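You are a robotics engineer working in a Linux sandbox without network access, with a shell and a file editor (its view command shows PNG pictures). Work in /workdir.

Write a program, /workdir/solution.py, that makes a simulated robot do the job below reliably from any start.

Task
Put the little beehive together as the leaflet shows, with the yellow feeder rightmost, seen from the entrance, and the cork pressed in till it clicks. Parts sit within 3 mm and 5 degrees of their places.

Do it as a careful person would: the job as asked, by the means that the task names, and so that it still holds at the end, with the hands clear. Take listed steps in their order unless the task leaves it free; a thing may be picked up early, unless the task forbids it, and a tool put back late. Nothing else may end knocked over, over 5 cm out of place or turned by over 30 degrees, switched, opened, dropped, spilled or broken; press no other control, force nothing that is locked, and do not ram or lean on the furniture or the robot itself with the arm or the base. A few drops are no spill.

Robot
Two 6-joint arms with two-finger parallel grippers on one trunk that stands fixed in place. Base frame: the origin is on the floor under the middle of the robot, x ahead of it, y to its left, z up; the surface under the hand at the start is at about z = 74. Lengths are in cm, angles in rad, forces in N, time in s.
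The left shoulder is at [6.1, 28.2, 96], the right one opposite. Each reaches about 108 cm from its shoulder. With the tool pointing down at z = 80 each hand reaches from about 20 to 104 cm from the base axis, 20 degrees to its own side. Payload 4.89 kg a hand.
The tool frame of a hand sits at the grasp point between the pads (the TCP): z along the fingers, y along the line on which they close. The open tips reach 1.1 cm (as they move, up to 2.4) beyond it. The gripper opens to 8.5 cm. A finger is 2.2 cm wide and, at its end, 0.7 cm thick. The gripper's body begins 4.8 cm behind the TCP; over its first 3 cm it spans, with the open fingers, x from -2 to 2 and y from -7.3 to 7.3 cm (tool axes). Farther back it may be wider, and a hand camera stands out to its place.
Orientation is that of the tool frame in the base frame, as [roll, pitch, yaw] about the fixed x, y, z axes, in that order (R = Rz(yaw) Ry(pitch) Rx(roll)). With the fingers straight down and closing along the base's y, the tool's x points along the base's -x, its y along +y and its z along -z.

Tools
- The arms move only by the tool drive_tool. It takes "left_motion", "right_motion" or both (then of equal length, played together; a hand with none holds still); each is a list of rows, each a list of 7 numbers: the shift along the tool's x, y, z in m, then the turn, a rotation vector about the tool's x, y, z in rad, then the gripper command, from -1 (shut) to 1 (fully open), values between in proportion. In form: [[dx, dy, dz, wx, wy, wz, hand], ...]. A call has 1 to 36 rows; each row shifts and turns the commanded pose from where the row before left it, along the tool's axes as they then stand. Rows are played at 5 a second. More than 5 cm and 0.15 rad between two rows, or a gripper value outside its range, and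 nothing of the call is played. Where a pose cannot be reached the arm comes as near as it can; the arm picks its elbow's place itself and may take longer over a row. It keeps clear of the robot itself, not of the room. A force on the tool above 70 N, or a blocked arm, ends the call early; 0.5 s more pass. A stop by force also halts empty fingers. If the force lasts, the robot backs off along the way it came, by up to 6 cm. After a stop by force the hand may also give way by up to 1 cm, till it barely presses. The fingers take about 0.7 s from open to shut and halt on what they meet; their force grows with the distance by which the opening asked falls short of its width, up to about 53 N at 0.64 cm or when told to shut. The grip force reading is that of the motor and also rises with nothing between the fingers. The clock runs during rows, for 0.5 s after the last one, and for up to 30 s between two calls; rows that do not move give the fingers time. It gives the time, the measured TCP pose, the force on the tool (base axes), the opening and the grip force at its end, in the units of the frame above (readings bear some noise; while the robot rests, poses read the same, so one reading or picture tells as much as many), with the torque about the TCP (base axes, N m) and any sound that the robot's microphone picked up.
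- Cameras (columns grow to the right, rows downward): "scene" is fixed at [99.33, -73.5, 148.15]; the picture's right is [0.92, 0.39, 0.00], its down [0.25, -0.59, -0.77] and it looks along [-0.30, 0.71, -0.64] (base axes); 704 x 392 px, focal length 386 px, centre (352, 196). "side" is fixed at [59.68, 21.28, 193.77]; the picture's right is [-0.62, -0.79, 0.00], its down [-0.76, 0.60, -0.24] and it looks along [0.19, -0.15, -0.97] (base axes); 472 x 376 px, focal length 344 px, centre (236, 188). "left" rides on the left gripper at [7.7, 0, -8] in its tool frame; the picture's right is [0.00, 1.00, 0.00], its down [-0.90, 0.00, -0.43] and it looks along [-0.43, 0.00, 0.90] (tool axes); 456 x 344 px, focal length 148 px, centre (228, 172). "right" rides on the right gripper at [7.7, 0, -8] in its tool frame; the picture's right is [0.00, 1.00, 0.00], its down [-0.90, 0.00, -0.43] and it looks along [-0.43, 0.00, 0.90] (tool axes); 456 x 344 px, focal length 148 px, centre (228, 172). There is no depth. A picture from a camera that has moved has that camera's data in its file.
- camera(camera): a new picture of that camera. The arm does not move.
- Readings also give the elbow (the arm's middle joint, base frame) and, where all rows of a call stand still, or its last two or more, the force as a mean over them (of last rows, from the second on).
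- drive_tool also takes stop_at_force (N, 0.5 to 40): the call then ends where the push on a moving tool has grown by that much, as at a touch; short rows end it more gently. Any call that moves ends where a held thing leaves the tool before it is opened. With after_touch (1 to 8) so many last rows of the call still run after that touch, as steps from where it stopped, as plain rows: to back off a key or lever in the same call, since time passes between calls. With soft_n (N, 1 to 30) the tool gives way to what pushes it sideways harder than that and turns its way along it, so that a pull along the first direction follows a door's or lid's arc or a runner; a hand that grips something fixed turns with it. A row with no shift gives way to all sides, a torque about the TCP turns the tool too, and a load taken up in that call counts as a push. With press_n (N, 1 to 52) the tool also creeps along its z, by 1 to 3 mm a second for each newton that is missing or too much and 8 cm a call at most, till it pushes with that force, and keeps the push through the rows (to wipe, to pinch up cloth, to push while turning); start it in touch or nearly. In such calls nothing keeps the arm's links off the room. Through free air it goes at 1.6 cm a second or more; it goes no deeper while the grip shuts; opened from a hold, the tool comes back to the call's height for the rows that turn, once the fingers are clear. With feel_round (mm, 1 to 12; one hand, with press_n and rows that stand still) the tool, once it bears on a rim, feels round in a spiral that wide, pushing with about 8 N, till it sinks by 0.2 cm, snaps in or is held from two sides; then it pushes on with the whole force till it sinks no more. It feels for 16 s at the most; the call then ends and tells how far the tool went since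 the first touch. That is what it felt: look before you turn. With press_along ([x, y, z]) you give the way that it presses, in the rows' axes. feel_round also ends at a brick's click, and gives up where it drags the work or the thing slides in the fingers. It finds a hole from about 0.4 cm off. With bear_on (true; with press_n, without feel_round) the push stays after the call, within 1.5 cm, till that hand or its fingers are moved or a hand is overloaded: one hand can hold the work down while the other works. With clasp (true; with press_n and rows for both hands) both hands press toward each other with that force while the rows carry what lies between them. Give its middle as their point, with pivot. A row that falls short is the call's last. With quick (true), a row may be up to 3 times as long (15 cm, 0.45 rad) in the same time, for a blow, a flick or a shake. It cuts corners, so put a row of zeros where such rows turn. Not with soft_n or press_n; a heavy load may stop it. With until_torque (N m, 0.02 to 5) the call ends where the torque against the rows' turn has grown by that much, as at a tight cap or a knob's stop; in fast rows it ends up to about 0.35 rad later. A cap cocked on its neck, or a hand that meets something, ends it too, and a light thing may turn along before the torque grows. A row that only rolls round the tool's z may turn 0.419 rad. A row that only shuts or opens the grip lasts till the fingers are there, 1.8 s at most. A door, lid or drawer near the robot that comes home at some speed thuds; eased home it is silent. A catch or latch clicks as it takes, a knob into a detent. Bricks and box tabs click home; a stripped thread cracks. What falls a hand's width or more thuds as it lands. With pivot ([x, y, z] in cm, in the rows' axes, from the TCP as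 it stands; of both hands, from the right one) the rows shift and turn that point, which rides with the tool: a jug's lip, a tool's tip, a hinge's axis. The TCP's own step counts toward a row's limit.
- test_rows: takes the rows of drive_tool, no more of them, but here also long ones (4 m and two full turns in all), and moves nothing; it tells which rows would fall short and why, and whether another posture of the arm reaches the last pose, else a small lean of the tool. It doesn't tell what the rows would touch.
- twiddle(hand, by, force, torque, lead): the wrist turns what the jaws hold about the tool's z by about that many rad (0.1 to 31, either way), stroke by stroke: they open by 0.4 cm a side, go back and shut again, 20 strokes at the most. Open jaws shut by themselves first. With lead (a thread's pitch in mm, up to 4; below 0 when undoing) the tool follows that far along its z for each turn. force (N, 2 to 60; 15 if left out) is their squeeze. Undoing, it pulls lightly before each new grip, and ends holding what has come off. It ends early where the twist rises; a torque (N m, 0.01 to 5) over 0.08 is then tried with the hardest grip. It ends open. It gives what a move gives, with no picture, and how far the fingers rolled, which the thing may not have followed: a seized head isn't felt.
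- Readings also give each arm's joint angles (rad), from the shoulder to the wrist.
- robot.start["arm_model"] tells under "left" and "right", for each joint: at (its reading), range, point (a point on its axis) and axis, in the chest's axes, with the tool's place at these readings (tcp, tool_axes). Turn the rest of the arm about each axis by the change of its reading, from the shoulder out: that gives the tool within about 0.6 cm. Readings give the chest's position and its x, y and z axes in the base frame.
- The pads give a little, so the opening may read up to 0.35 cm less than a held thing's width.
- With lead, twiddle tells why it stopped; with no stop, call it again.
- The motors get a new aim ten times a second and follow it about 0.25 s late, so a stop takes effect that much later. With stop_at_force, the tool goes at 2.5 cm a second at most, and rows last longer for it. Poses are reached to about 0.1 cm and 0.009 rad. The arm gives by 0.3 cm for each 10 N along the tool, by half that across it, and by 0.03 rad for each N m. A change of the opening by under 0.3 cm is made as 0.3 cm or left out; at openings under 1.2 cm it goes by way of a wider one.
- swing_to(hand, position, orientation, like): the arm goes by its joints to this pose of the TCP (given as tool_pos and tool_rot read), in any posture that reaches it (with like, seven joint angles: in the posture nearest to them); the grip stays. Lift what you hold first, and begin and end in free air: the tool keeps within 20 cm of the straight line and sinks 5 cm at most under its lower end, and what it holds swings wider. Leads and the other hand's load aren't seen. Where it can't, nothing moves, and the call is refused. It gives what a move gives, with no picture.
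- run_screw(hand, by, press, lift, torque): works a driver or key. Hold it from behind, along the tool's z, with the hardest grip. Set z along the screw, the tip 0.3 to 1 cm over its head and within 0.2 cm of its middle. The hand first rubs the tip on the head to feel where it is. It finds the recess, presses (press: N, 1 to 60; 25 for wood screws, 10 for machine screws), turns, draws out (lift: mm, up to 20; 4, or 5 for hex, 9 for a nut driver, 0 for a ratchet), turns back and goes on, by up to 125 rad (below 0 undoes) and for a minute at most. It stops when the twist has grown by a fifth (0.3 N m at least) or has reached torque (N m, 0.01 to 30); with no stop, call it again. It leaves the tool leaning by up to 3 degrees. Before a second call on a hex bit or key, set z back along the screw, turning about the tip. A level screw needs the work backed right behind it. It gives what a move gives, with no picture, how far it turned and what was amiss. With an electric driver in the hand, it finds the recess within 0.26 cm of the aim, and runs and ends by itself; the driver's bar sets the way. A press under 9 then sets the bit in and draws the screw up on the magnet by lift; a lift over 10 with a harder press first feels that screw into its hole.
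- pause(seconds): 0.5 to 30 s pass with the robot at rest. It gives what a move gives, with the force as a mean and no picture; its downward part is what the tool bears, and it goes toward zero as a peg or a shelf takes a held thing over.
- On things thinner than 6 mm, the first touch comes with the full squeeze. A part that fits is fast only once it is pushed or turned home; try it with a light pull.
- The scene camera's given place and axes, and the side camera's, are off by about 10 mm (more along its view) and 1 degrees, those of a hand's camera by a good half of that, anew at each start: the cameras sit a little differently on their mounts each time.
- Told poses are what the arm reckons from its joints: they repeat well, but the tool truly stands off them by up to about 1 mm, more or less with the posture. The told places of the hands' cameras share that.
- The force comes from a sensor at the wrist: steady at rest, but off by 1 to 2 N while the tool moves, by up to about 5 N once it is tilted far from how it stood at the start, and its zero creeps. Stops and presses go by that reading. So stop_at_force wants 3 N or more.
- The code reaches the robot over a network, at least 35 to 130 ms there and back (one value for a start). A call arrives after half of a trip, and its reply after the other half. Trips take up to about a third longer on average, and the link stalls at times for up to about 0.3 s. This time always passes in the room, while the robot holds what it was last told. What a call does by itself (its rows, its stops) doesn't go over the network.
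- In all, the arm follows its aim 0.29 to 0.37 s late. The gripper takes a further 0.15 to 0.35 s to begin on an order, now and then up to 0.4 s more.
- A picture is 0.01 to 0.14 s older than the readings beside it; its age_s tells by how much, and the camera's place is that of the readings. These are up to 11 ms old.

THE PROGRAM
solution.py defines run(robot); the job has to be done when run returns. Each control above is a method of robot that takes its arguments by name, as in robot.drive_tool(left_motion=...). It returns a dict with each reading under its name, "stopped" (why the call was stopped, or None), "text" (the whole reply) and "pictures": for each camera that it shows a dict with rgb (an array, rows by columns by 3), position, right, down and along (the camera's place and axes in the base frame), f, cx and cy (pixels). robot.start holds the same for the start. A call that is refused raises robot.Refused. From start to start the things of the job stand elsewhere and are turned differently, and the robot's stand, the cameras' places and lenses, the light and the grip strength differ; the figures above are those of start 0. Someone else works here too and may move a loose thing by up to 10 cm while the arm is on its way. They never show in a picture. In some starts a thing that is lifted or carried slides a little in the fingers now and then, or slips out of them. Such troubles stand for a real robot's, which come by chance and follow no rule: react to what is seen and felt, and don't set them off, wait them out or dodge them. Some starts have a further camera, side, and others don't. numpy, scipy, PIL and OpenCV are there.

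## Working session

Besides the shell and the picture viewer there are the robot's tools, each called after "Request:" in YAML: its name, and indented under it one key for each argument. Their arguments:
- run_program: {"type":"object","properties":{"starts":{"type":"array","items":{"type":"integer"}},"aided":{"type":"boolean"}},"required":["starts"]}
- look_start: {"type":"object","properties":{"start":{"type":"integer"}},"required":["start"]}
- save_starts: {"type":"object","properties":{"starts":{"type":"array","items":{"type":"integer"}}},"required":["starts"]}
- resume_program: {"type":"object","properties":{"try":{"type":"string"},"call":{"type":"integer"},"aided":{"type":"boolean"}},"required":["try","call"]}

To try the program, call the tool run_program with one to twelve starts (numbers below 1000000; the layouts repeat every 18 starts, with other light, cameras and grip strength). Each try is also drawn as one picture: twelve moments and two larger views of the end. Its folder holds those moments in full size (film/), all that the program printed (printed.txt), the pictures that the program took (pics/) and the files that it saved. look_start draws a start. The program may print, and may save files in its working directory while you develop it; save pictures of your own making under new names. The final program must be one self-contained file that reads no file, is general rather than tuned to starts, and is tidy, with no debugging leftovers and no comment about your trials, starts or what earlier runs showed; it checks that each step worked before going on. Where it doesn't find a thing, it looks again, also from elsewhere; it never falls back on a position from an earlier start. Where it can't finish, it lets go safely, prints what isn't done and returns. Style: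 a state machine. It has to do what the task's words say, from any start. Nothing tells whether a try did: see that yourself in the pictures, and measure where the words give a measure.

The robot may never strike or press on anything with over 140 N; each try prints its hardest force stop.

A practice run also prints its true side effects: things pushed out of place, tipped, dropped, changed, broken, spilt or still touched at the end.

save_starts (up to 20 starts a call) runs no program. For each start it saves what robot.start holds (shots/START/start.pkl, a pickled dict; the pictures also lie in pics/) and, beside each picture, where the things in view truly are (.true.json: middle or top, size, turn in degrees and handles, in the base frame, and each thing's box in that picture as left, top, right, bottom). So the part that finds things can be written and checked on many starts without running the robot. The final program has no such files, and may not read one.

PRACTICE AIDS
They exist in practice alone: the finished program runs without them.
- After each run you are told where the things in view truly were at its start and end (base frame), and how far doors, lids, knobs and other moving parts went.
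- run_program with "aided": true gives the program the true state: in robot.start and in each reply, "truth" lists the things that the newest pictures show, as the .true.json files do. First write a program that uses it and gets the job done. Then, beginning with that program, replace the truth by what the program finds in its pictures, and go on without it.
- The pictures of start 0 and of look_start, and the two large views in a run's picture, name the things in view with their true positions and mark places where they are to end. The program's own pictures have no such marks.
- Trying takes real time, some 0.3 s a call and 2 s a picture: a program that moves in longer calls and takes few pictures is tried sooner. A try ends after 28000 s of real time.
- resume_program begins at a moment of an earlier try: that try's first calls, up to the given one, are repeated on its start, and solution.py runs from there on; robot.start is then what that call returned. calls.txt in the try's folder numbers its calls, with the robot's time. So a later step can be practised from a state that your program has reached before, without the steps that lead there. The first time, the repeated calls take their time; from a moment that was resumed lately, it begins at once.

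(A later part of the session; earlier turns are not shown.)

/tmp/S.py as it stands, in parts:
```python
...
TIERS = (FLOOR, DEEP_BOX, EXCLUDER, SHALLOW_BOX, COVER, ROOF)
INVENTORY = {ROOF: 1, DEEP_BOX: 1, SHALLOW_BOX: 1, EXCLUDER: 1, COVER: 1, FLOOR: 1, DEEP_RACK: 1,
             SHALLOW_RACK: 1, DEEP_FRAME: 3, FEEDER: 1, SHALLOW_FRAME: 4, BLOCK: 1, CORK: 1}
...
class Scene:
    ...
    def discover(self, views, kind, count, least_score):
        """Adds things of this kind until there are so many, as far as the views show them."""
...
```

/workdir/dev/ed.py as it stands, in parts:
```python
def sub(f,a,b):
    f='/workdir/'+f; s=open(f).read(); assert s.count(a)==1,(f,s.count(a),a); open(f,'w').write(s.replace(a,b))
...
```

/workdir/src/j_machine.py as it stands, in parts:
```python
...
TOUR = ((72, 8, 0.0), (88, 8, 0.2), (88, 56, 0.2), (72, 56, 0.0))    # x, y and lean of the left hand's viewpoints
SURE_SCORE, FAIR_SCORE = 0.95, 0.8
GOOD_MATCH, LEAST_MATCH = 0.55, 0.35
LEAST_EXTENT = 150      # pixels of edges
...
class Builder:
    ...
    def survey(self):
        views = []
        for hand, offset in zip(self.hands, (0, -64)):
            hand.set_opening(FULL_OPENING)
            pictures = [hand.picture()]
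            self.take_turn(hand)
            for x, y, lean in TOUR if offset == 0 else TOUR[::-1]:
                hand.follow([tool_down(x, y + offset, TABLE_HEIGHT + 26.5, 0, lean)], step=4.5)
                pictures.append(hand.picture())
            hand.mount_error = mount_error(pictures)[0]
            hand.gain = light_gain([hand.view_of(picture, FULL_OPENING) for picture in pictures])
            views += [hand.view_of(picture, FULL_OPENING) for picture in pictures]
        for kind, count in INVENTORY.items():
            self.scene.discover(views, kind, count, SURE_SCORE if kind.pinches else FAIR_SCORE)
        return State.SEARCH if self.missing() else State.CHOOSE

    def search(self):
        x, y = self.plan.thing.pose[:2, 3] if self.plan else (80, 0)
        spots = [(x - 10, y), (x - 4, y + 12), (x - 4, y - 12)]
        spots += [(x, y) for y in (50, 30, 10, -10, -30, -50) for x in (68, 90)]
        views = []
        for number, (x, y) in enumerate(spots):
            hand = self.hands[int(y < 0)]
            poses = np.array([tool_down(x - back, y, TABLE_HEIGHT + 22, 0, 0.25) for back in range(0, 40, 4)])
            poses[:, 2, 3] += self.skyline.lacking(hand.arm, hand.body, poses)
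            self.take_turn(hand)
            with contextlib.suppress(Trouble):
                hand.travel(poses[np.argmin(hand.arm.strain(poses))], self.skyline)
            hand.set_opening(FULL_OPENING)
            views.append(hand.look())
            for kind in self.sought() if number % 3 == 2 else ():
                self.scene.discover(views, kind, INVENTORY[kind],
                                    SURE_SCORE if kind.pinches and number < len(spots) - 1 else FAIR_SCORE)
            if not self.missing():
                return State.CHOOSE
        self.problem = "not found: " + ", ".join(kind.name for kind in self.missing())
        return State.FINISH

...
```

```bash
cd /workdir && cat dev/debug.py build.sh tr.sh dev/ed.py dev/fl.py; ls dev runs
```

```text
# ================= DEBUG
import pickle as _pk, time as _tm
np.set_printoptions(precision=2, suppress=True, linewidth=200)
_B = []; _LOG = []; _TRUTH = [None]; _N = [0]; _T0 = _tm.time(); _F = []
_NAMES = {'hive floor':FLOOR,'entrance block':BLOCK,'deep hive box':DEEP_BOX,'deep frame':DEEP_FRAME,'frame feeder':FEEDER,'queen excluder':EXCLUDER,'shallow hive box':SHALLOW_BOX,'shallow frame':SHALLOW_FRAME,'inner cover':COVER,'cork bung':CORK,'hive roof':ROOF}
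def _say(*a):
    if not _F: _F.append(open('trace.txt', 'w'))
    print(*a, file=_F[0], flush=True)
def _six(T): return np.r_[T[:3, 3], np.degrees(rotation_vector(T))]
def _err(kind, pose):
    c = carried(pose, kind.model.middle)
    T = [t for t in _TRUTH[0] or [] if _NAMES.get(t['name']) is kind]
    if not T: return ''
    t = min(T, key=lambda t: np.linalg.norm(t['centre'] - c))
    return f"err {c - t['centre']} yaw {np.degrees(wrapped(yaw_of(pose) - np.radians(t['yaw']), np.pi)):.1f} tilt {np.degrees(tilt_of(pose)):.1f}/{t['tilt']}"
class _Spy:
    def __init__(s, robot): s.r = robot; s.start = robot.start; s.Refused = robot.Refused
    def __getattr__(s, name):
        def call(**kw):
            r = getattr(s.r, name)(**kw); _N[0] += 1
            if name == 'camera': _TRUTH[0] = r.get('truth'); return r
            for h in HANDS:
                if h + '_motion' in kw:
                    extra = [l for l in r['text'].split('\n') if not l.startswith(('left_', 'right_', 'chest', 'time_s', 'left joints', 'right joints', 'truth'))]
                    extra = [l.replace('the force on the tool changed by as much as was asked; the commanded pose now lies on the row\'s line, as far along as the tool got', 'TOUCH') for l in extra]
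                    _say(f"    #{_N[0]} t{r['time_s']:.0f} {h[0]} rows {len(kw[h + '_motion'])}", {k: v for k, v in kw.items() if 'motion' not in k} or '', r[h + '_tool_pos'], 'w', r[h + '_width'], 'F', r[h + '_wrist_force'], 'T', r[h + '_torque'], *extra)
            return r
        return call
_fit = fit
def fit(views, group, guess, others, leeway, reaches=(8, 3)):
    f = _fit(views, group, guess, others, leeway, reaches)
    if reaches != (8, 3):
        _say(f"      fit #{_N[0]} n{len(views)} match {f.match:.2f} {reaches[0]} moved {_six(inverse(guess) @ f.pose)}")
        names = {id(k.model): k.name for k in INVENTORY}; names[id(TABLE[0])] = 'table'
        pack = lambda L: [(names[id(m)], p) for m, p in L]
        _LOG.append(dict(n=_N[0], views=[(v.n, v.pose, v.opening, v.hand, v.mount, pack(v.carrying)) for v in views], group=pack(group), guess=guess, others=pack(others), leeway=leeway, reaches=reaches, pose=f.pose, match=f.match, truth=_TRUTH[0]))
    return f
_misfit = misfit; _M = [None]
def misfit(thing, goal):
    r = _misfit(thing, goal); _M[0] = f"aside {r[0]:.2f} proud {r[1]:.2f}"; _say('      misfit', _M[0]); return r
_view_of = Hand.view_of
def _vo(self, picture, opening):
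    v = _view_of(self, picture, opening); v.n, v.opening, v.hand, v.mount = _N[0], opening, self.name, self.mount_error; return v
Hand.view_of = _vo
def _wrap(name, after=None):
    f = getattr(Builder, name)
    def g(self, *a, **k):
        if after is None: _say(f"{name.upper()} #{_N[0]} real {_tm.time() - _T0:.0f}")
        try: r = f(self, *a, **k)
        except Exception as e:
            if after is None: _say('  TROUBLE', repr(e)); print(f'#{_N[0]}', name, 'TROUBLE', repr(e)[:150])
            raise
        if after: after(self, r, *a)
        elif name == 'choose' and r is State.APPROACH:
            p = self.plan; _say(f"== {p.thing.kind.name} at {_six(p.thing.pose)} {HANDS[p.side]} lean {np.degrees(tilt_of(p.grasp @ turn(y=np.pi))):.0f} cant {np.degrees(apart(p.grasp, p.taking)[1]):.0f} {p.pinch} open {p.opening}/{p.release} cost {p.cost:.1f} -> {'hive' if p.place is not None else 'table'} {_six(p.goal)} attempt {self.attempts}")
        elif name == 'check':
            ok = self.plan.thing.place is not None
            _say('  CHECKED', self.plan.thing.kind.name, f"m {_LOG[-2]['match']:.2f} {_LOG[-1]['match']:.2f}", _M[0], 'OK' if ok else 'BAD', _err(self.plan.thing.kind, self.plan.thing.pose))
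            if not ok: print(f'#{_N[0]}', 'check BAD', self.plan.thing.kind.name, _M[0])
        elif name == 'survey':
            for t in self.scene.things: _say('  ', t.kind.name, _six(t.pose))
        _pk.dump(_LOG, open('fits.pkl', 'wb')) if name in ('finish', 'recover') else None
        return r
    setattr(Builder, name, g)
for _s in State:
    if _s is not State.DONE: _wrap(_s.name.lower())
_wrap('locate', lambda s, r, t, v: _say('      locate', t.kind.name, r, _err(t.kind, t.pose)))
_wrap('look_holding', lambda s, r: _say('      hold', _six(s.hand.hold @ s.plan.grasp), _err(s.hand.held.kind, s.hand.held.pose)))
_wrap('locate_hive', lambda s, r, *a: _say('      hive', _six(s.scene.floor.pose), [_err(t.kind, t.pose) for t in sorted(s.scene.hive, key=lambda t: t.points[:, 2].max())][-1]))
_wrap('lower', lambda s, r, *a: _say('      lower', *a, f'-> {(s.hand.held.pose - s.goal)[2, 3]:.2f}'))
def run(robot):
    try: Builder(_Spy(robot)).run()
    finally: _pk.dump(_LOG, open('fits.pkl', 'wb'))
    print('calls', _N[0], 'real', round(_tm.time() - _T0))
#!/bin/sh
cd /workdir; cat src/[a-z]_*.py > solution.py
[ "$1" = final ] || cat dev/debug.py >> solution.py
python3 -c "import solution" && rm -rf __pycache__ && wc -l solution.py
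#!/bin/bash
# tr.sh run from to [all]: part of a trace by call number
awk -v a=$2 -v b=$3 '{ if (match($0, /#[0-9]+/)) n=substr($0,RSTART+1,RLENGTH-1)+0; if (n>=a && n<=b) print }' runs/$1/trace.txt | { [ "$4" = fit ] && cat || grep -v 'fit #'; } | { [ -n "$4" ] && cat || grep -v '^    #'; } | sed -e 's/  */ /g' -e "s/{'stop_at_force': \([0-9.]*\)}/sf\1/" -e 's/stopped in row [0-9]* ([a-z]* hand)://' -e 's/Pinch(\(.*\), heading=\(....\)[0-9]*, width.*drawback=[0-9.]*)/\1 h\2/' | cut -c1-170
def sub(f,a,b):
    f='/workdir/'+f; s=open(f).read(); assert s.count(a)==1,(f,s.count(a),a); open(f,'w').write(s.replace(a,b))
def between(f,a,b,new):
    """replace from the start of a up to (not including) b"""
    f='/workdir/'+f; s=open(f).read(); assert s.count(a)==1,(f,s.count(a),a); i=s.index(a); j=s.index(b,i+1); open(f,'w').write(s[:i]+new+s[j:])
"""load fits of a debug run"""
import sys, pickle, json, glob, numpy as np, cv2
sys.path.insert(0,'/workdir')
import importlib.util, os
os.system('cd /workdir && cat src/[a-z]_*.py > /tmp/S.py')
sys.path.insert(0,'/tmp')
import S
from S import *
from PIL import Image
np.set_printoptions(precision=2, suppress=True, linewidth=200)
KINDS={k.name:k for k in INVENTORY}
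MODELS={k.name:k.model for k in INVENTORY}; MODELS['table']=TABLE[0]
NAMES = {'hive floor':FLOOR,'entrance block':BLOCK,'deep hive box':DEEP_BOX,'deep frame':DEEP_FRAME,'frame feeder':FEEDER,'queen excluder':EXCLUDER,'shallow hive box':SHALLOW_BOX,'shallow frame':SHALLOW_FRAME,'inner cover':COVER,'cork bung':CORK,'hive roof':ROOF}
def unpack(L): return [(MODELS[n],p) for n,p in L]
def picture(run,n,hand):
    f=f'/workdir/runs/{run}/pics/{n:03d}_{hand}'
    d=json.load(open(f+'.json')); d['rgb']=np.array(Image.open(f+'.png').convert('RGB')); return d
@functools.cache
def index(run,hand):
    fs=sorted(glob.glob(f'/workdir/runs/{run}/pics/*_{hand}.json'))
    return [int(os.path.basename(f).split('_')[0]) for f in fs], np.array([camera_pose(json.load(open(f))) for f in fs])
def view(run,v):
    n,pose,opening,hand,mount,carrying=v
    ns,P=index(run,hand)
    d=np.abs(P-pose@inverse(mount)).max(axis=(1,2))
    p=picture(run,ns[int(d.argmin())],hand)
    w=View(p,pose,clear_of_gripper(p,CAMERA_MOUNT@mount,opening),calib(run,hand)[1]); w.carrying=unpack(carrying); w.n=n; w.raw=p['rgb']; w.mount=mount; w.opening=opening; w.hand=hand
    return w
def fits(run): return pickle.load(open(f'/workdir/runs/{run}/fits.pkl','rb'))
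def six(T): return np.r_[T[:3, 3], np.degrees(rotation_vector(T))]
def truth_of(kind,pose,truth):
    c = carried(pose, kind.model.middle)
    T = [t for t in truth or [] if NAMES.get(t['name']) is kind]
    return min(T, key=lambda t: np.linalg.norm(t['centre'] - c)) if T else None
def true_pose(kind,pose,truth):
    t=truth_of(kind,pose,truth)
    yaw=yaw_of(pose)+wrapped(np.radians(t['yaw'])-yaw_of(pose),np.pi)
    return upright(*t['centre'],yaw)@shift(*-kind.model.middle)
def draw(v,sets,others,scale=4,pad=25,box=None):
    """sets: list of (group,pose,colour)"""
    im=cv2.resize(v.raw,None,fx=scale,fy=scale,interpolation=cv2.INTER_CUBIC); P=[]
    for group,pose,col in sets:
        m=edge_marks(v,group,pose,others)
        for p,w in zip(m.pixels,m.weights):
            q=((p+0.5)*scale-0.5); cv2.circle(im,(int(q[0]*16),int(q[1]*16)),16,col,-1,cv2.LINE_AA,4)
        P.append(m.pixels)
    P=np.vstack(P)
    a=np.maximum(P.min(0)-pad,0).astype(int)*scale; b=(P.max(0)+pad).astype(int)*scale
    if box: a=np.array(box[:2])*scale; b=np.array(box[2:])*scale
    return im[a[1]:b[1],a[0]:b[0]]
def side(ims,f):
    H=max(i.shape[0] for i in ims)
    Image.fromarray(np.hstack([np.pad(i,((0,H-i.shape[0]),(0,4),(0,0))) for i in ims])).save(f)
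@functools.cache
def calib(run,hand):
    f=f'/workdir/runs/{run}/calib_{hand}.pkl'
    ns,_=index(run,hand); ns=[n for n in ns if n>0][:5]
    pics=[picture(run,n,hand) for n in ns]
    if not os.path.exists(f): pickle.dump(mount_error(pics)[0],open(f,'wb'))
    m=pickle.load(open(f,'rb'))
    return m,light_gain([View(p,camera_pose(p)@m,clear_of_gripper(p,CAMERA_MOUNT@m,8.5)) for p in pics]),pics
def survey_views(run):
    views=[]
    for hand in HANDS:
        m,g,pics=calib(run,hand)
        for p in pics:
            v=View(p,camera_pose(p)@m,clear_of_gripper(p,CAMERA_MOUNT@m,8.5),g); v.raw=p['rgb']; views.append(v)
    return views
def survey_things(run):
    import re
    T=[]
    for l in open(f'/workdir/runs/{run}/trace.txt'):
        if l.startswith(('CHOOSE','SEARCH')): break
        m=re.match(r'   ([a-z ]+) \[(.*)\]',l)
        if m:
            v=np.array(m[2].split(),float); T.append(Thing(KINDS[m[1]],shift(*v[:3])@turn(*np.radians(v[3:]))))
    return T
def start_truth(run):
    s=int(run.split('start')[1])
    T=json.load(open(glob.glob(f'/workdir/shots/{s%18}/pics/*scene*.true.json')[0]))
    return T if isinstance(T,list) else T.get('things',T)
def holds(run):
    """sequences of look_holding fits, one list per grasp: (kind, pinch, lean, [fit...], hive errs)"""
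    import re
    F=fits(run); by={}
    for f in F: by.setdefault(f['n'],[]).append(f)
    seqs=[]; n=0
    for l in open(f'/workdir/runs/{run}/trace.txt'):
        m=re.search(r'#(\d+)',l)
        if m: n=int(m[1])
        m=re.match(r'== (.*) at .* lean (\d+) .*Pinch\(x=([-\d.]+), y=([-\d.]+), bottom=([\d.]+), heading=(?:np.float64\()?([\d.]+)',l)
        if m: cur=dict(kind=KINDS[m[1]],lean=int(m[2]),pinch=[float(m[k]) for k in (3,4,5,6)],looks=[]); seqs.append(cur)
        if l.startswith('      hold'): cur['looks'].append(dict(f=by[n][0],hive=None,n=n))
        if l.startswith('      hive') and cur['looks'] and cur['looks'][-1]['n']==n and 'err' in l:
            cur['looks'][-1]['hive']=np.array(re.search(r'err \[(.*?)\]',l)[1].split(),float)
    return [s for s in seqs if s['looks']]
dev:
S.npy
S2.npy
a.png
b.png
ba.py
base0.py
base1.py
c.png
col.py
data.py
debug.py
dims.pkl
dims.py
ed.py
fl.py
g0.txt
g1.txt
gt.py
gt2.py
kin.py
lib.py
logs.py
lows.py
overlay.py
pmodels.py
rect.py
sheet.py
sil.py
sil2.py
sv.py
t1.py
t10.py
t11.py
t12.py
t13.py
t2.py
t20.py
t21.py
t22.py
t23.py
t24.py
t25.py
t26.py
t27.py
t28.py
t29.py
t3.py
t30.py
t31.py
t32.py
t4.py
t5.py
t6.py
t7.py
t8.py
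t9.py
top.py
truths.py

runs:
002_start5
003_start0
004_start0
005_start0
006_start19
006_start20
006_start21
006_start22
006_start23
006_start24
006_start25
006_start27
006_start28
006_start29
006_start32
006_start33
007_start1
008_start0
008_start20
008_start28
009_start20
010_start0
010_start20
010_start28
011_start0
011_start20
011_start28
011_start3
012_start36
012_start37
012_start38
012_start39
012_start40
012_start41
012_start42
012_start43
012_start44
012_start45
012_start46
012_start47
```

```bash
cd /workdir && export OMP_NUM_THREADS=1 OPENBLAS_NUM_THREADS=1 && python - <<'E'
import sys; sys.path.insert(0,'dev')
from ed import *
sub('src/j_machine.py','SURE_SCORE, FAIR_SCORE = 0.95, 0.8\n','SURE_SCORE, FAIR_SCORE = 0.95, 0.8    # of a sighting; large things are hard to mistake and need less\n')
sub('src/j_machine.py','def misfit(thing, goal):','''def needed_score(kind):
    return (SURE_SCORE + FAIR_SCORE) / 2 if kind in TIERS else SURE_SCORE if kind.pinches else FAIR_SCORE


def misfit(thing, goal):''')
sub('src/j_machine.py','self.scene.discover(views, kind, count, SURE_SCORE if kind.pinches else FAIR_SCORE)','self.scene.discover(views, kind, count, needed_score(kind))')
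sub('src/j_machine.py','''                self.scene.discover(views, kind, INVENTORY[kind],
                                    SURE_SCORE if kind.pinches and number < len(spots) - 1 else FAIR_SCORE)''','''                self.scene.discover(views, kind, INVENTORY[kind], needed_score(kind) if number < len(spots) - 1 else FAIR_SCORE)''')
E
./build.sh
```

```text
1879 solution.py
```

Request:
run_program:
  starts: [48,49,50,51,52,53,54,55,56,57,58,59]
  aided: true

```text
start 48: the program ran to its end; ended at 691 s after 447 calls; force stops 0; side effects: none; picture: runs/013_start48/film.png
truly, at the start (base frame, cm): hive floor middle [83.5, 10.0, 75.9], turned -90.0 degrees; entrance block middle [66.6, 3.0, 75.0], turned -8.0 degrees; deep hive box middle [100.3, 56.1, 79.8], turned -31.0 degrees; deep frame middle [66.8, 48.6, 80.5], turned 19.0 degrees; deep frame middle [74.9, 51.4, 80.5], turned 19.0 degrees; deep frame middle [79.0, 52.7, 80.5], turned 19.0 degrees; frame feeder middle [70.8, 50.0, 80.5], turned 19.0 degrees; queen excluder middle [73.3, 29.4, 75.5], turned -1.0 degrees; shallow hive box middle [98.5, -33.8, 78.2], turned -177.0 degrees; shallow frame middle [91.0, -10.8, 77.3], turned -92.0 degrees; shallow frame middle [75.5, -31.4, 78.9], turned 16.0 degrees; shallow frame middle [61.8, -25.1, 77.3], turned 177.0 degrees; shallow frame middle [83.7, -29.0, 78.9], turned 16.0 degrees; inner cover middle [93.6, 31.4, 75.5], turned 85.0 degrees; hive roof middle [73.3, -9.3, 76.7], turned 0.0 degrees; cork bung middle [96.3, 8.0, 75.1], turned -69.0 degrees
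truly, at the end (base frame, cm): hive floor middle [83.5, 10.0, 75.9], turned -90.0 degrees; entrance block middle [78.6, 10.0, 76.2], turned -90.0 degrees; deep hive box middle [85.0, 10.1, 83.0], turned -90.0 degrees; deep frame middle [85.0, 15.5, 83.1], turned -90.0 degrees; deep frame middle [85.0, 8.4, 83.1], turned 90.0 degrees; deep frame middle [85.0, 11.9, 83.1], turned 90.0 degrees; frame feeder middle [85.0, 5.0, 83.1], turned 90.0 degrees; queen excluder middle [85.0, 10.1, 89.8], turned -90.0 degrees; shallow hive box middle [85.0, 10.1, 94.9], turned -90.0 degrees; shallow frame middle [84.9, 8.4, 95.0], turned -90.0 degrees; shallow frame middle [85.0, 11.9, 95.0], turned 89.0 degrees; shallow frame middle [84.9, 15.3, 95.0], turned -90.0 degrees; shallow frame middle [85.0, 4.9, 95.0], turned 90.0 degrees; inner cover middle [84.9, 10.1, 100.1], turned 90.0 degrees; hive roof middle [84.9, 10.1, 103.7], turned 90.0 degrees; cork bung middle [84.9, 10.1, 99.9], turned -69.0 degrees
#27 grasp TROUBLE Trouble("the entrance block wasn't between the fingers")
The hive is built.
calls 447 real 695

start 49: the program ran to its end; ended at 714 s after 419 calls; force stops 0; side effects: none; picture: runs/013_start49/film.png
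truly, at the start (base frame, cm): hive floor middle [83.0, 5.8, 75.9], turned -94.0 degrees; entrance block middle [67.3, 2.4, 75.0], turned 64.0 degrees; deep hive box middle [101.7, 36.1, 79.8], turned -89.0 degrees; deep frame middle [65.7, 43.9, 80.5], turned -10.0 degrees; deep frame middle [74.2, 42.4, 80.5], turned -10.0 degrees; deep frame middle [78.4, 41.6, 80.5], turned -10.0 degrees; frame feeder middle [69.9, 43.1, 80.5], turned -10.0 degrees; queen excluder middle [72.8, 24.7, 75.5], turned 0.0 degrees; shallow hive box middle [97.0, -18.0, 78.2], turned -120.0 degrees; shallow frame middle [93.1, -40.1, 77.3], turned 81.0 degrees; shallow frame middle [68.9, -32.3, 78.9], turned 0.0 degrees; shallow frame middle [73.2, -32.3, 78.9], turned 0.0 degrees; shallow frame middle [85.1, -33.8, 77.3], turned -106.0 degrees; inner cover middle [105.3, 16.5, 75.5], turned -10.0 degrees; hive roof middle [74.2, -15.4, 76.7], turned -7.0 degrees; cork bung middle [66.9, 10.3, 75.1], turned 73.0 degrees
truly, at the end (base frame, cm): hive floor middle [81.6, 3.9, 75.9], turned 90.0 degrees; entrance block middle [86.5, 3.9, 76.2], turned 90.0 degrees; deep hive box middle [80.0, 3.9, 83.0], turned -90.0 degrees; deep frame middle [80.1, -1.2, 83.1], turned -90.0 degrees; deep frame middle [80.0, 2.2, 83.1], turned -90.0 degrees; deep frame middle [80.1, 5.7, 83.1], turned -90.0 degrees; frame feeder middle [80.0, 9.2, 83.1], turned -90.0 degrees; queen excluder middle [80.0, 4.0, 89.8], turned -90.0 degrees; shallow hive box middle [80.0, 4.1, 94.9], turned -90.0 degrees; shallow frame middle [80.0, 2.4, 95.0], turned 90.0 degrees; shallow frame middle [80.0, 9.3, 95.0], turned -90.0 degrees; shallow frame middle [80.0, 5.8, 95.0], turned 90.0 degrees; shallow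 frame middle [80.0, -1.1, 95.0], turned -90.0 degrees; inner cover middle [80.1, 4.1, 100.1], turned -90.0 degrees; hive roof middle [80.2, 4.0, 103.7], turned -91.0 degrees; cork bung middle [80.1, 4.1, 100.0], turned 72.0 degrees
The hive is built.
calls 419 real 837

start 50: the program ran to its end; ended at 748 s after 460 calls; force stops 0; side effects: none; picture: runs/013_start50/film.png
truly, at the start (base frame, cm): hive floor middle [83.5, 0.0, 75.9], turned -90.0 degrees; entrance block middle [64.4, -5.2, 75.0], turned 108.0 degrees; deep hive box middle [98.6, 23.9, 79.8], turned -10.0 degrees; deep frame middle [71.0, 35.0, 80.5], turned 7.0 degrees; deep frame middle [79.6, 36.1, 80.5], turned 7.0 degrees; deep frame middle [83.8, 36.6, 80.5], turned 7.0 degrees; frame feeder middle [75.3, 35.5, 80.5], turned 7.0 degrees; queen excluder middle [76.2, 18.7, 75.5], turned 2.0 degrees; shallow hive box middle [100.0, -20.7, 78.2], turned 86.0 degrees; shallow frame middle [68.4, -35.5, 78.9], turned -14.0 degrees; shallow frame middle [62.3, -34.3, 77.3], turned -174.0 degrees; shallow frame middle [84.4, -46.2, 77.3], turned 6.0 degrees; shallow frame middle [95.9, -43.1, 77.3], turned 108.0 degrees; inner cover middle [100.5, 1.2, 75.5], turned -90.0 degrees; hive roof middle [73.6, -18.5, 76.7], turned 1.0 degrees; cork bung middle [69.1, 5.7, 75.1], turned 31.0 degrees
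truly, at the end (base frame, cm): hive floor middle [76.6, 0.0, 75.9], turned -90.0 degrees; entrance block middle [71.8, 0.0, 76.2], turned 90.0 degrees; deep hive box middle [78.0, 0.0, 83.0], turned -90.0 degrees; deep frame middle [78.0, -1.6, 83.1], turned 90.0 degrees; deep frame middle [77.9, 1.8, 83.1], turned -90.0 degrees; deep frame middle [78.0, 5.3, 83.1], turned -90.0 degrees; frame feeder middle [78.1, -5.1, 83.1], turned 90.0 degrees; queen excluder middle [78.1, 0.1, 89.8], turned 90.0 degrees; shallow hive box middle [78.0, 0.2, 94.9], turned 90.0 degrees; shallow frame middle [78.0, 2.0, 95.0], turned -90.0 degrees; shallow frame middle [77.9, -1.5, 95.0], turned -90.0 degrees; shallow frame middle [77.9, -5.0, 95.0], turned -90.0 degrees; shallow frame middle [78.0, 5.5, 95.0], turned 90.0 degrees; inner cover middle [77.9, 0.2, 100.1], turned -90.0 degrees; hive roof middle [77.9, 0.2, 103.7], turned -90.0 degrees; cork bung middle [77.9, 0.2, 100.0], turned 53.0 degrees
The hive is built.
calls 460 real 925

start 51: the program ran to its end; ended at 722 s after 444 calls; force stops 0; side effects: none; picture: runs/013_start51/film.png
truly, at the start (base frame, cm): hive floor middle [86.9, -0.3, 75.9], turned -170.0 degrees; entrance block middle [73.0, 5.7, 75.0], turned 61.0 degrees; deep hive box middle [107.6, 41.8, 79.8], turned 30.0 degrees; deep frame middle [68.3, 38.7, 80.5], turned -19.0 degrees; deep frame middle [76.4, 35.9, 80.5], turned -19.0 degrees; deep frame middle [80.5, 34.5, 80.5], turned -19.0 degrees; frame feeder middle [72.4, 37.3, 80.5], turned -19.0 degrees; queen excluder middle [72.0, 18.4, 75.5], turned -1.0 degrees; shallow hive box middle [94.1, -45.6, 78.2], turned 104.0 degrees; shallow frame middle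 [66.8, -36.5, 78.9], turned 0.0 degrees; shallow frame middle [74.2, -46.5, 77.3], turned 107.0 degrees; shallow frame middle [99.0, -20.8, 77.3], turned 121.0 degrees; shallow frame middle [79.7, -36.5, 78.9], turned 0.0 degrees; inner cover middle [96.3, 19.6, 75.5], turned 8.0 degrees; hive roof middle [74.5, -19.5, 76.7], turned 0.0 degrees; cork bung middle [65.7, -0.2, 75.1], turned -93.0 degrees
truly, at the end (base frame, cm): hive floor middle [78.7, 0.0, 75.9], turned -90.0 degrees; entrance block middle [73.7, 0.0, 76.2], turned 90.0 degrees; deep hive box middle [80.2, 0.0, 83.0], turned 90.0 degrees; deep frame middle [80.1, 5.3, 83.1], turned -90.0 degrees; deep frame middle [80.1, 1.8, 83.1], turned -90.0 degrees; deep frame middle [80.1, -1.7, 83.1], turned -90.0 degrees; frame feeder middle [80.1, -5.2, 83.1], turned -90.0 degrees; queen excluder middle [80.2, 0.1, 89.8], turned -90.0 degrees; shallow hive box middle [80.3, 0.1, 94.9], turned 90.0 degrees; shallow frame middle [80.4, -1.6, 95.0], turned 90.0 degrees; shallow frame middle [80.3, 2.0, 95.0], turned 90.0 degrees; shallow frame middle [80.2, 5.4, 95.0], turned 90.0 degrees; shallow frame middle [80.4, -5.1, 95.0], turned 90.0 degrees; inner cover middle [80.4, 0.2, 100.1], turned -90.0 degrees; hive roof middle [80.4, 0.3, 103.7], turned -90.0 degrees; cork bung middle [80.4, 0.2, 100.0], turned -93.0 degrees
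The hive is built.
calls 444 real 898

start 52: the program ran to its end; ended at 734 s after 446 calls; force stops 0; side effects: none; picture: runs/013_start52/film.png
truly, at the start (base frame, cm): hive floor middle [87.0, -4.1, 75.9], turned -91.0 degrees; entrance block middle [70.0, -7.2, 75.0], turned 17.0 degrees; deep hive box middle [99.2, 31.6, 79.8], turned 171.0 degrees; deep frame middle [66.4, 34.9, 80.5], turned -14.0 degrees; deep frame middle [74.8, 32.8, 80.5], turned -14.0 degrees; deep frame middle [79.0, 31.8, 80.5], turned -14.0 degrees; frame feeder middle [70.6, 33.9, 80.5], turned -14.0 degrees; queen excluder middle [72.7, 14.4, 75.5], turned 8.0 degrees; shallow hive box middle [96.1, -50.6, 78.2], turned -102.0 degrees; shallow frame middle [66.3, -47.5, 78.9], turned 9.0 degrees; shallow frame middle [70.5, -46.8, 78.9], turned 9.0 degrees; shallow frame middle [96.1, -23.4, 77.3], turned -178.0 degrees; shallow frame middle [79.0, -45.4, 78.9], turned 9.0 degrees; inner cover middle [94.0, 14.0, 75.5], turned 0.0 degrees; hive roof middle [76.8, -25.0, 76.7], turned 5.0 degrees; cork bung middle [70.0, -2.1, 75.1], turned 109.0 degrees
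truly, at the end (base frame, cm): hive floor middle [83.7, -4.0, 75.9], turned 90.0 degrees; entrance block middle [88.7, -4.1, 76.2], turned 90.0 degrees; deep hive box middle [82.3, -3.9, 83.0], turned 90.0 degrees; deep frame middle [82.4, -9.1, 83.1], turned -90.0 degrees; deep frame middle [82.4, -5.6, 83.1], turned -90.0 degrees; deep frame middle [82.3, -2.2, 83.1], turned -90.0 degrees; frame feeder middle [82.4, 1.3, 83.1], turned -91.0 degrees; queen excluder middle [82.4, -4.0, 89.8], turned -90.0 degrees; shallow hive box middle [82.5, -4.0, 94.9], turned -90.0 degrees; shallow frame middle [82.6, -5.8, 95.0], turned 89.0 degrees; shallow frame middle [82.6, -2.3, 95.0], turned 89.0 degrees; shallow frame middle [82.6, 1.3, 95.0], turned 90.0 degrees; shallow frame middle [82.6, -9.2, 95.0], turned 90.0 degrees; inner cover middle [82.6, -4.0, 100.1], turned 90.0 degrees; hive roof middle [82.7, -4.0, 103.7], turned -90.0 degrees; cork bung middle [82.6, -4.0, 100.0], turned 109.0 degrees
#371 check BAD inner cover aside 0.57 proud 0.04
The hive is built.
calls 446 real 836

start 53: the program ran to its end; ended at 729 s after 444 calls; force stops 0; side effects: none; picture: runs/013_start53/film.png
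truly, at the start (base frame, cm): hive floor middle [82.4, -0.4, 75.9], turned -88.0 degrees; entrance block middle [97.9, 6.5, 75.0], turned 64.0 degrees; deep hive box middle [93.7, 41.9, 79.8], turned 19.0 degrees; deep frame middle [65.4, 35.2, 80.5], turned 3.0 degrees; deep frame middle [73.9, 35.7, 80.5], turned 3.0 degrees; deep frame middle [78.2, 36.0, 80.5], turned 3.0 degrees; frame feeder middle [69.7, 35.5, 80.5], turned 3.0 degrees; queen excluder middle [73.0, 19.6, 75.5], turned 3.0 degrees; shallow hive box middle [97.9, -24.5, 78.2], turned -85.0 degrees; shallow frame middle [66.4, -35.4, 78.9], turned -2.0 degrees; shallow frame middle [70.7, -35.6, 78.9], turned -2.0 degrees; shallow frame middle [74.9, -35.8, 78.9], turned -2.0 degrees; shallow frame middle [87.9, -41.7, 77.3], turned 133.0 degrees; inner cover middle [107.3, 19.2, 75.5], turned 4.0 degrees; hive roof middle [77.2, -19.7, 76.7], turned 1.0 degrees; cork bung middle [68.5, -6.2, 75.1], turned -128.0 degrees
truly, at the end (base frame, cm): hive floor middle [74.1, 1.6, 75.9], turned 180.0 degrees; entrance block middle [74.2, 6.4, 76.2], turned 0.0 degrees; deep hive box middle [74.2, 0.1, 83.0], turned 0.0 degrees; deep frame middle [72.5, 0.2, 83.1], turned 0.0 degrees; deep frame middle [76.0, 0.1, 83.1], turned 0.0 degrees; deep frame middle [79.5, 0.1, 83.1], turned 0.0 degrees; frame feeder middle [69.0, 0.1, 83.1], turned 0.0 degrees; queen excluder middle [74.3, 0.2, 89.8], turned 0.0 degrees; shallow hive box middle [74.4, 0.1, 94.9], turned 0.0 degrees; shallow frame middle [76.2, 0.1, 95.0], turned 0.0 degrees; shallow frame middle [69.2, 0.2, 95.0], turned 0.0 degrees; shallow frame middle [72.6, 0.1, 95.0], turned 0.0 degrees; shallow frame middle [79.7, 0.1, 95.0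], turned 180.0 degrees; inner cover middle [74.3, 0.0, 100.1], turned 0.0 degrees; hive roof middle [74.4, 0.1, 103.7], turned 0.0 degrees; cork bung middle [74.3, 0.0, 99.9], turned -150.0 degrees
The hive is built.
calls 444 real 841

start 54: the program ran to its end; ended at 634 s after 340 calls; force stops 0; side effects: none; picture: runs/013_start54/film.png
truly, at the start (base frame, cm): hive floor middle [81.9, 9.7, 75.9], turned -85.0 degrees; entrance block middle [99.5, 5.3, 75.0], turned 68.0 degrees; deep hive box middle [96.0, 53.5, 79.8], turned 87.0 degrees; deep frame middle [68.6, 49.2, 80.5], turned -8.0 degrees; deep frame middle [77.2, 48.0, 80.5], turned -8.0 degrees; deep frame middle [81.4, 47.4, 80.5], turned -8.0 degrees; frame feeder middle [72.9, 48.6, 80.5], turned -8.0 degrees; queen excluder middle [72.3, 30.8, 75.5], turned 0.0 degrees; shallow hive box middle [94.8, -31.6, 78.2], turned 112.0 degrees; shallow frame middle [67.0, -32.8, 78.9], turned 12.0 degrees; shallow frame middle [71.2, -31.9, 78.9], turned 12.0 degrees; shallow frame middle [75.5, -31.0, 78.9], turned 12.0 degrees; shallow frame middle [95.6, -13.3, 77.3], turned 45.0 degrees; inner cover middle [93.3, 28.4, 75.5], turned -2.0 degrees; hive roof middle [72.4, -13.3, 76.7], turned 5.0 degrees; cork bung middle [89.0, -3.9, 75.1], turned 4.0 degrees
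truly, at the end (base frame, cm): hive floor middle [81.9, 9.7, 75.9], turned -85.0 degrees; entrance block middle [77.1, 9.2, 76.2], turned 95.0 degrees; deep hive box middle [83.5, 9.8, 83.0], turned 96.0 degrees; deep frame middle [83.7, 8.1, 83.1], turned -84.0 degrees; deep frame middle [83.0, 15.0, 83.1], turned -84.0 degrees; deep frame middle [83.3, 11.6, 83.1], turned -84.0 degrees; frame feeder middle [84.0, 4.6, 83.1], turned -84.0 degrees; queen excluder middle [83.5, 9.8, 89.8], turned -84.0 degrees; shallow hive box middle [83.4, 9.8, 94.9], turned 96.0 degrees; shallow frame middle [82.9, 14.9, 95.0], turned 96.0 degrees; shallow frame middle [83.2, 11.5, 95.0], turned 96.0 degrees; shallow frame middle [83.6, 8.0, 95.0], turned 96.0 degrees; shallow frame middle [83.9, 4.5, 95.0], turned 96.0 degrees; inner cover middle [93.2, 28.4, 75.5], turned -2.0 degrees; hive roof middle [72.4, -13.3, 76.7], turned 5.0 degrees; cork bung middle [89.0, -3.9, 75.1], turned 4.0 degrees
#334 grasp TROUBLE Trouble('the left arm fell short of its pose')
#334 carry TROUBLE Trouble('there is no way for the left arm')
#334 carry TROUBLE Trouble('there is no way for the left arm')
#334 carry TROUBLE Trouble('there is no way for the left arm')
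#334 carry TROUBLE Trouble('there is no way for the left arm')
#334 carry TROUBLE Trouble('there is no way for the left arm')
#334 carry TROUBLE Trouble('there is no way for the left arm')
#334 carry TROUBLE Trouble('there is no way for the left arm')
#334 carry TROUBLE Trouble('there is no way for the left arm')
#334 carry TROUBLE Trouble('there is no way for the left arm')
#334 carry TROUBLE Trouble('there is no way for the left arm')
#334 carry TROUBLE Trouble('there is no way for the left arm')
Not done (there is no way for the left arm): inner cover, cork, roof
calls 340 real 745

start 55: the program ran to its end; ended at 747 s after 444 calls; force stops 0; side effects: none; picture: runs/013_start55/film.png
truly, at the start (base frame, cm): hive floor middle [84.3, -0.5, 75.9], turned -93.0 degrees; entrance block middle [64.3, -1.4, 75.0], turned -119.0 degrees; deep hive box middle [99.0, 42.8, 79.8], turned -18.0 degrees; deep frame middle [66.4, 41.4, 80.5], turned -8.0 degrees; deep frame middle [74.9, 40.2, 80.5], turned -8.0 degrees; deep frame middle [79.2, 39.6, 80.5], turned -8.0 degrees; frame feeder middle [70.7, 40.8, 80.5], turned -8.0 degrees; queen excluder middle [74.0, 23.7, 75.5], turned -5.0 degrees; shallow hive box middle [96.4, -43.1, 78.2], turned -94.0 degrees; shallow frame middle [64.2, -41.7, 77.3], turned -5.0 degrees; shallow frame middle [92.1, -19.7, 77.3], turned 28.0 degrees; shallow frame middle [77.1, -40.2, 78.9], turned -12.0 degrees; shallow frame middle [101.3, -9.7, 77.3], turned 168.0 degrees; inner cover middle [96.5, 21.6, 75.5], turned 28.0 degrees; hive roof middle [74.0, -20.8, 76.7], turned 3.0 degrees; cork bung middle [66.5, 12.5, 75.1], turned 102.0 degrees
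truly, at the end (base frame, cm): hive floor middle [77.4, 0.4, 75.9], turned 105.0 degrees; entrance block middle [82.2, 1.7, 76.2], turned -75.0 degrees; deep hive box middle [76.0, 0.1, 83.0], turned -75.0 degrees; deep frame middle [77.4, -4.9, 83.1], turned -75.0 degrees; deep frame middle [75.5, 1.7, 83.1], turned -75.0 degrees; frame feeder middle [74.6, 5.1, 83.1], turned -75.0 degrees; queen excluder middle [76.0, 0.1, 89.8], turned -75.0 degrees; shallow hive box middle [76.1, 0.1, 94.9], turned -75.0 degrees; shallow frame middle [75.5, 1.8, 95.0], turned 105.0 degrees; shallow frame middle [77.5, -5.0, 95.0], turned 105.0 degrees; shallow frame middle [76.5, -1.7, 95.0], turned -75.0 degrees; shallow frame middle [74.7, 5.2, 95.0], turned 105.0 degrees; inner cover middle [76.1, 0.1, 100.1], turned -75.0 degrees; hive roof middle [76.2, 0.0, 103.7], turned -75.0 degrees; cork bung middle [76.1, 0.1, 100.0], turned 94.0 degrees; tall frame holder middle [72.8, 40.5, 79.6], turned -8.0 degrees
#337 grasp TROUBLE Trouble("the shallow frame isn't seen in the fingers")
The hive is built.
calls 444 real 844

start 56: the program ran to its end; ended at 717 s after 449 calls; force stops 0; side effects: none; picture: runs/013_start56/film.png
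truly, at the start (base frame, cm): hive floor middle [80.5, 5.4, 75.9], turned 84.0 degrees; entrance block middle [63.2, -0.9, 75.0], turned -89.0 degrees; deep hive box middle [101.1, 49.0, 79.8], turned 103.0 degrees; deep frame middle [70.6, 43.7, 80.5], turned -20.0 degrees; deep frame middle [78.7, 40.8, 80.5], turned -20.0 degrees; deep frame middle [82.7, 39.3, 80.5], turned -20.0 degrees; frame feeder middle [74.6, 42.2, 80.5], turned -20.0 degrees; queen excluder middle [73.3, 24.0, 75.5], turned 0.0 degrees; shallow hive box middle [97.1, -35.0, 78.2], turned -151.0 degrees; shallow frame middle [68.1, -31.9, 78.9], turned -10.0 degrees; shallow frame middle [72.4, -32.6, 78.9], turned -10.0 degrees; shallow frame middle [76.6, -33.4, 78.9], turned -10.0 degrees; shallow frame middle [93.2, -16.9, 77.3], turned 144.0 degrees; inner cover middle [105.0, 18.4, 75.5], turned 2.0 degrees; hive roof middle [72.7, -14.8, 76.7], turned 3.0 degrees; cork bung middle [65.0, 12.0, 75.1], turned 175.0 degrees
truly, at the end (base frame, cm): hive floor middle [80.5, 5.4, 75.9], turned 84.0 degrees; entrance block middle [85.5, 4.9, 76.2], turned -96.0 degrees; deep hive box middle [79.1, 5.7, 83.0], turned 84.0 degrees; deep frame middle [79.3, 7.3, 83.1], turned -96.0 degrees; deep frame middle [78.5, 0.5, 83.1], turned -96.0 degrees; deep frame middle [78.9, 3.8, 83.1], turned -96.0 degrees; frame feeder middle [79.6, 10.9, 83.1], turned -96.0 degrees; queen excluder middle [79.2, 5.7, 89.8], turned -96.0 degrees; shallow hive box middle [79.3, 5.7, 94.9], turned -96.0 degrees; shallow frame middle [79.8, 11.0, 95.0], turned -96.0 degrees; shallow frame middle [79.4, 7.6, 95.0], turned -96.0 degrees; shallow frame middle [79.2, 4.0, 95.0], turned -96.0 degrees; shallow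 frame middle [78.7, 0.6, 95.0], turned 84.0 degrees; inner cover middle [79.5, 5.8, 100.1], turned 84.0 degrees; hive roof middle [79.5, 5.8, 103.7], turned -96.0 degrees; cork bung middle [79.5, 5.8, 100.0], turned 168.0 degrees
#154 grasp TROUBLE Trouble('the feeder left the fingers')
#366 carry TROUBLE Trouble('the inner cover left the fingers')
The hive is built.
calls 449 real 746

start 57: the program ran to its end; ended at 780 s after 450 calls; force stops 0; side effects: none; picture: runs/013_start57/film.png
truly, at the start (base frame, cm): hive floor middle [83.5, 0.0, 75.9], turned -90.0 degrees; entrance block middle [66.0, 7.7, 75.0], turned -170.0 degrees; deep hive box middle [99.3, 41.3, 79.8], turned 26.0 degrees; deep frame middle [70.3, 38.5, 80.5], turned -9.0 degrees; deep frame middle [78.8, 37.1, 80.5], turned -9.0 degrees; deep frame middle [83.0, 36.4, 80.5], turned -9.0 degrees; frame feeder middle [74.5, 37.8, 80.5], turned -9.0 degrees; queen excluder middle [74.9, 19.6, 75.5], turned 7.0 degrees; shallow hive box middle [94.9, -39.8, 78.2], turned 117.0 degrees; shallow frame middle [69.3, -45.7, 77.3], turned -101.0 degrees; shallow frame middle [62.4, -26.7, 77.3], turned 177.0 degrees; shallow frame middle [98.1, -15.9, 77.3], turned -157.0 degrees; shallow frame middle [79.7, -36.5, 78.9], turned 0.0 degrees; inner cover middle [105.5, 11.6, 75.5], turned -162.0 degrees; hive roof middle [74.5, -19.5, 76.7], turned 0.0 degrees; cork bung middle [90.7, -16.2, 75.1], turned 48.0 degrees
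truly, at the end (base frame, cm): hive floor middle [76.7, 0.2, 75.9], turned -90.0 degrees; entrance block middle [71.8, 0.2, 76.2], turned -90.0 degrees; deep hive box middle [78.1, 0.3, 83.0], turned -90.0 degrees; deep frame middle [78.1, 5.4, 83.1], turned -90.0 degrees; deep frame middle [78.2, 2.1, 83.1], turned -90.0 degrees; deep frame middle [78.2, -1.5, 83.1], turned -90.0 degrees; frame feeder middle [78.2, -5.0, 83.1], turned -90.0 degrees; queen excluder middle [78.2, 0.3, 89.8], turned 90.0 degrees; shallow hive box middle [78.3, 0.4, 94.9], turned -90.0 degrees; shallow frame middle [78.3, -1.3, 95.0], turned -90.0 degrees; shallow frame middle [78.2, 5.7, 95.0], turned -90.0 degrees; shallow frame middle [78.3, -4.8, 95.0], turned -90.0 degrees; shallow frame middle [78.3, 2.2, 95.0], turned 90.0 degrees; inner cover middle [78.2, 0.3, 100.1], turned -90.0 degrees; hive roof middle [78.2, 0.4, 103.7], turned -89.0 degrees; cork bung middle [78.0, 0.4, 100.3], turned 74.0 degrees
The hive is built.
calls 450 real 884

start 58: the program ran to its end; ended at 815 s after 472 calls; force stops 0; side effects: none; picture: runs/013_start58/film.png
truly, at the start (base frame, cm): hive floor middle [97.9, -2.5, 75.9], turned -24.0 degrees; entrance block middle [72.2, 6.9, 75.0], turned -155.0 degrees; deep hive box middle [102.8, 42.7, 79.8], turned 118.0 degrees; deep frame middle [65.8, 37.5, 80.5], turned 7.0 degrees; deep frame middle [74.3, 38.5, 80.5], turned 7.0 degrees; deep frame middle [78.6, 39.0, 80.5], turned 7.0 degrees; frame feeder middle [70.1, 38.0, 80.5], turned 7.0 degrees; queen excluder middle [71.0, 18.5, 75.5], turned 0.0 degrees; shallow hive box middle [98.1, -40.2, 78.2], turned 151.0 degrees; shallow frame middle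 [66.5, -36.3, 78.9], turned -3.0 degrees; shallow frame middle [70.8, -36.6, 78.9], turned -3.0 degrees; shallow frame middle [93.0, -20.7, 77.3], turned -32.0 degrees; shallow frame middle [79.4, -37.1, 78.9], turned -3.0 degrees; inner cover middle [93.8, 20.4, 75.5], turned 1.0 degrees; hive roof middle [72.6, -18.6, 76.7], turned -1.0 degrees; cork bung middle [79.2, -4.9, 75.1], turned 135.0 degrees
truly, at the end (base frame, cm): hive floor middle [72.1, -0.5, 75.9], turned 180.0 degrees; entrance block middle [72.1, 4.5, 76.2], turned -180.0 degrees; deep hive box middle [72.1, -2.0, 83.0], turned 1.0 degrees; deep frame middle [77.3, -1.9, 83.1], turned 1.0 degrees; deep frame middle [70.4, -2.0, 83.1], turned 1.0 degrees; deep frame middle [73.9, -2.0, 83.1], turned 1.0 degrees; frame feeder middle [66.8, -2.1, 83.1], turned 1.0 degrees; queen excluder middle [72.2, -1.9, 89.8], turned 1.0 degrees; shallow hive box middle [72.3, -1.9, 94.9], turned -179.0 degrees; shallow frame middle [67.1, -1.9, 95.0], turned 1.0 degrees; shallow frame middle [70.6, -1.9, 95.0], turned 1.0 degrees; shallow frame middle [77.6, -1.8, 95.0], turned 1.0 degrees; shallow frame middle [74.1, -1.9, 95.0], turned 1.0 degrees; inner cover middle [72.4, -2.0, 100.1], turned 1.0 degrees; hive roof middle [72.4, -2.0, 103.7], turned 0.0 degrees; cork bung middle [72.1, -2.0, 100.5], turned 158.0 degrees
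#410 grasp TROUBLE Trouble("the cork wasn't between the fingers")
#416 grasp TROUBLE Trouble("the cork wasn't between the fingers")
The hive is built.
calls 472 real 943

start 59: the program ran to its end; ended at 735 s after 432 calls; force stops 0; side effects: none; picture: runs/013_start59/film.png
truly, at the start (base frame, cm): hive floor middle [86.7, -9.6, 75.9], turned -95.0 degrees; entrance block middle [104.1, -3.5, 75.0], turned -30.0 degrees; deep hive box middle [101.5, 34.5, 79.8], turned -160.0 degrees; deep frame middle [68.0, 24.5, 80.5], turned 9.0 degrees; deep frame middle [76.5, 25.9, 80.5], turned 9.0 degrees; deep frame middle [80.8, 26.6, 80.5], turned 9.0 degrees; frame feeder middle [72.3, 25.2, 80.5], turned 9.0 degrees; queen excluder middle [73.3, 9.0, 75.5], turned 0.0 degrees; shallow hive box middle [93.3, -57.1, 78.2], turned 168.0 degrees; shallow frame middle [63.7, -46.2, 78.4], turned -155.0 degrees; shallow frame middle [72.2, -55.8, 77.3], turned 97.0 degrees; shallow frame middle [76.7, -45.2, 78.1], turned -90.0 degrees; shallow frame middle [92.6, -30.9, 77.3], turned 56.0 degrees; inner cover middle [98.4, 10.1, 75.5], turned -6.0 degrees; hive roof middle [75.9, -29.1, 76.7], turned 1.0 degrees; cork bung middle [69.4, -11.5, 75.1], turned -72.0 degrees
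truly, at the end (base frame, cm): hive floor middle [73.9, -8.5, 75.9], turned -180.0 degrees; entrance block middle [73.8, -3.6, 76.2], turned 0.0 degrees; deep hive box middle [73.8, -10.0, 83.0], turned -180.0 degrees; deep frame middle [79.0, -10.0, 83.1], turned 0.0 degrees; deep frame middle [75.5, -10.0, 83.1], turned 0.0 degrees; deep frame middle [72.1, -10.0, 83.1], turned 0.0 degrees; frame feeder middle [68.6, -10.0, 83.1], turned 0.0 degrees; queen excluder middle [73.8, -10.0, 89.8], turned 0.0 degrees; shallow hive box middle [73.7, -10.0, 94.9], turned 180.0 degrees; shallow frame middle [78.9, -10.1, 95.0], turned 180.0 degrees; shallow frame middle [68.5, -10.0, 95.0], turned 180.0 degrees; shallow frame middle [75.5, -9.9, 95.0], turned 0.0 degrees; shallow frame middle [71.9, -10.0, 95.0], turned 0.0 degrees; inner cover middle [73.6, -10.1, 100.1], turned 0.0 degrees; hive roof middle [73.7, -10.0, 103.7], turned 0.0 degrees; cork bung middle [73.6, -10.1, 100.0], turned -49.0 degrees
The hive is built.
calls 432 real 822
```

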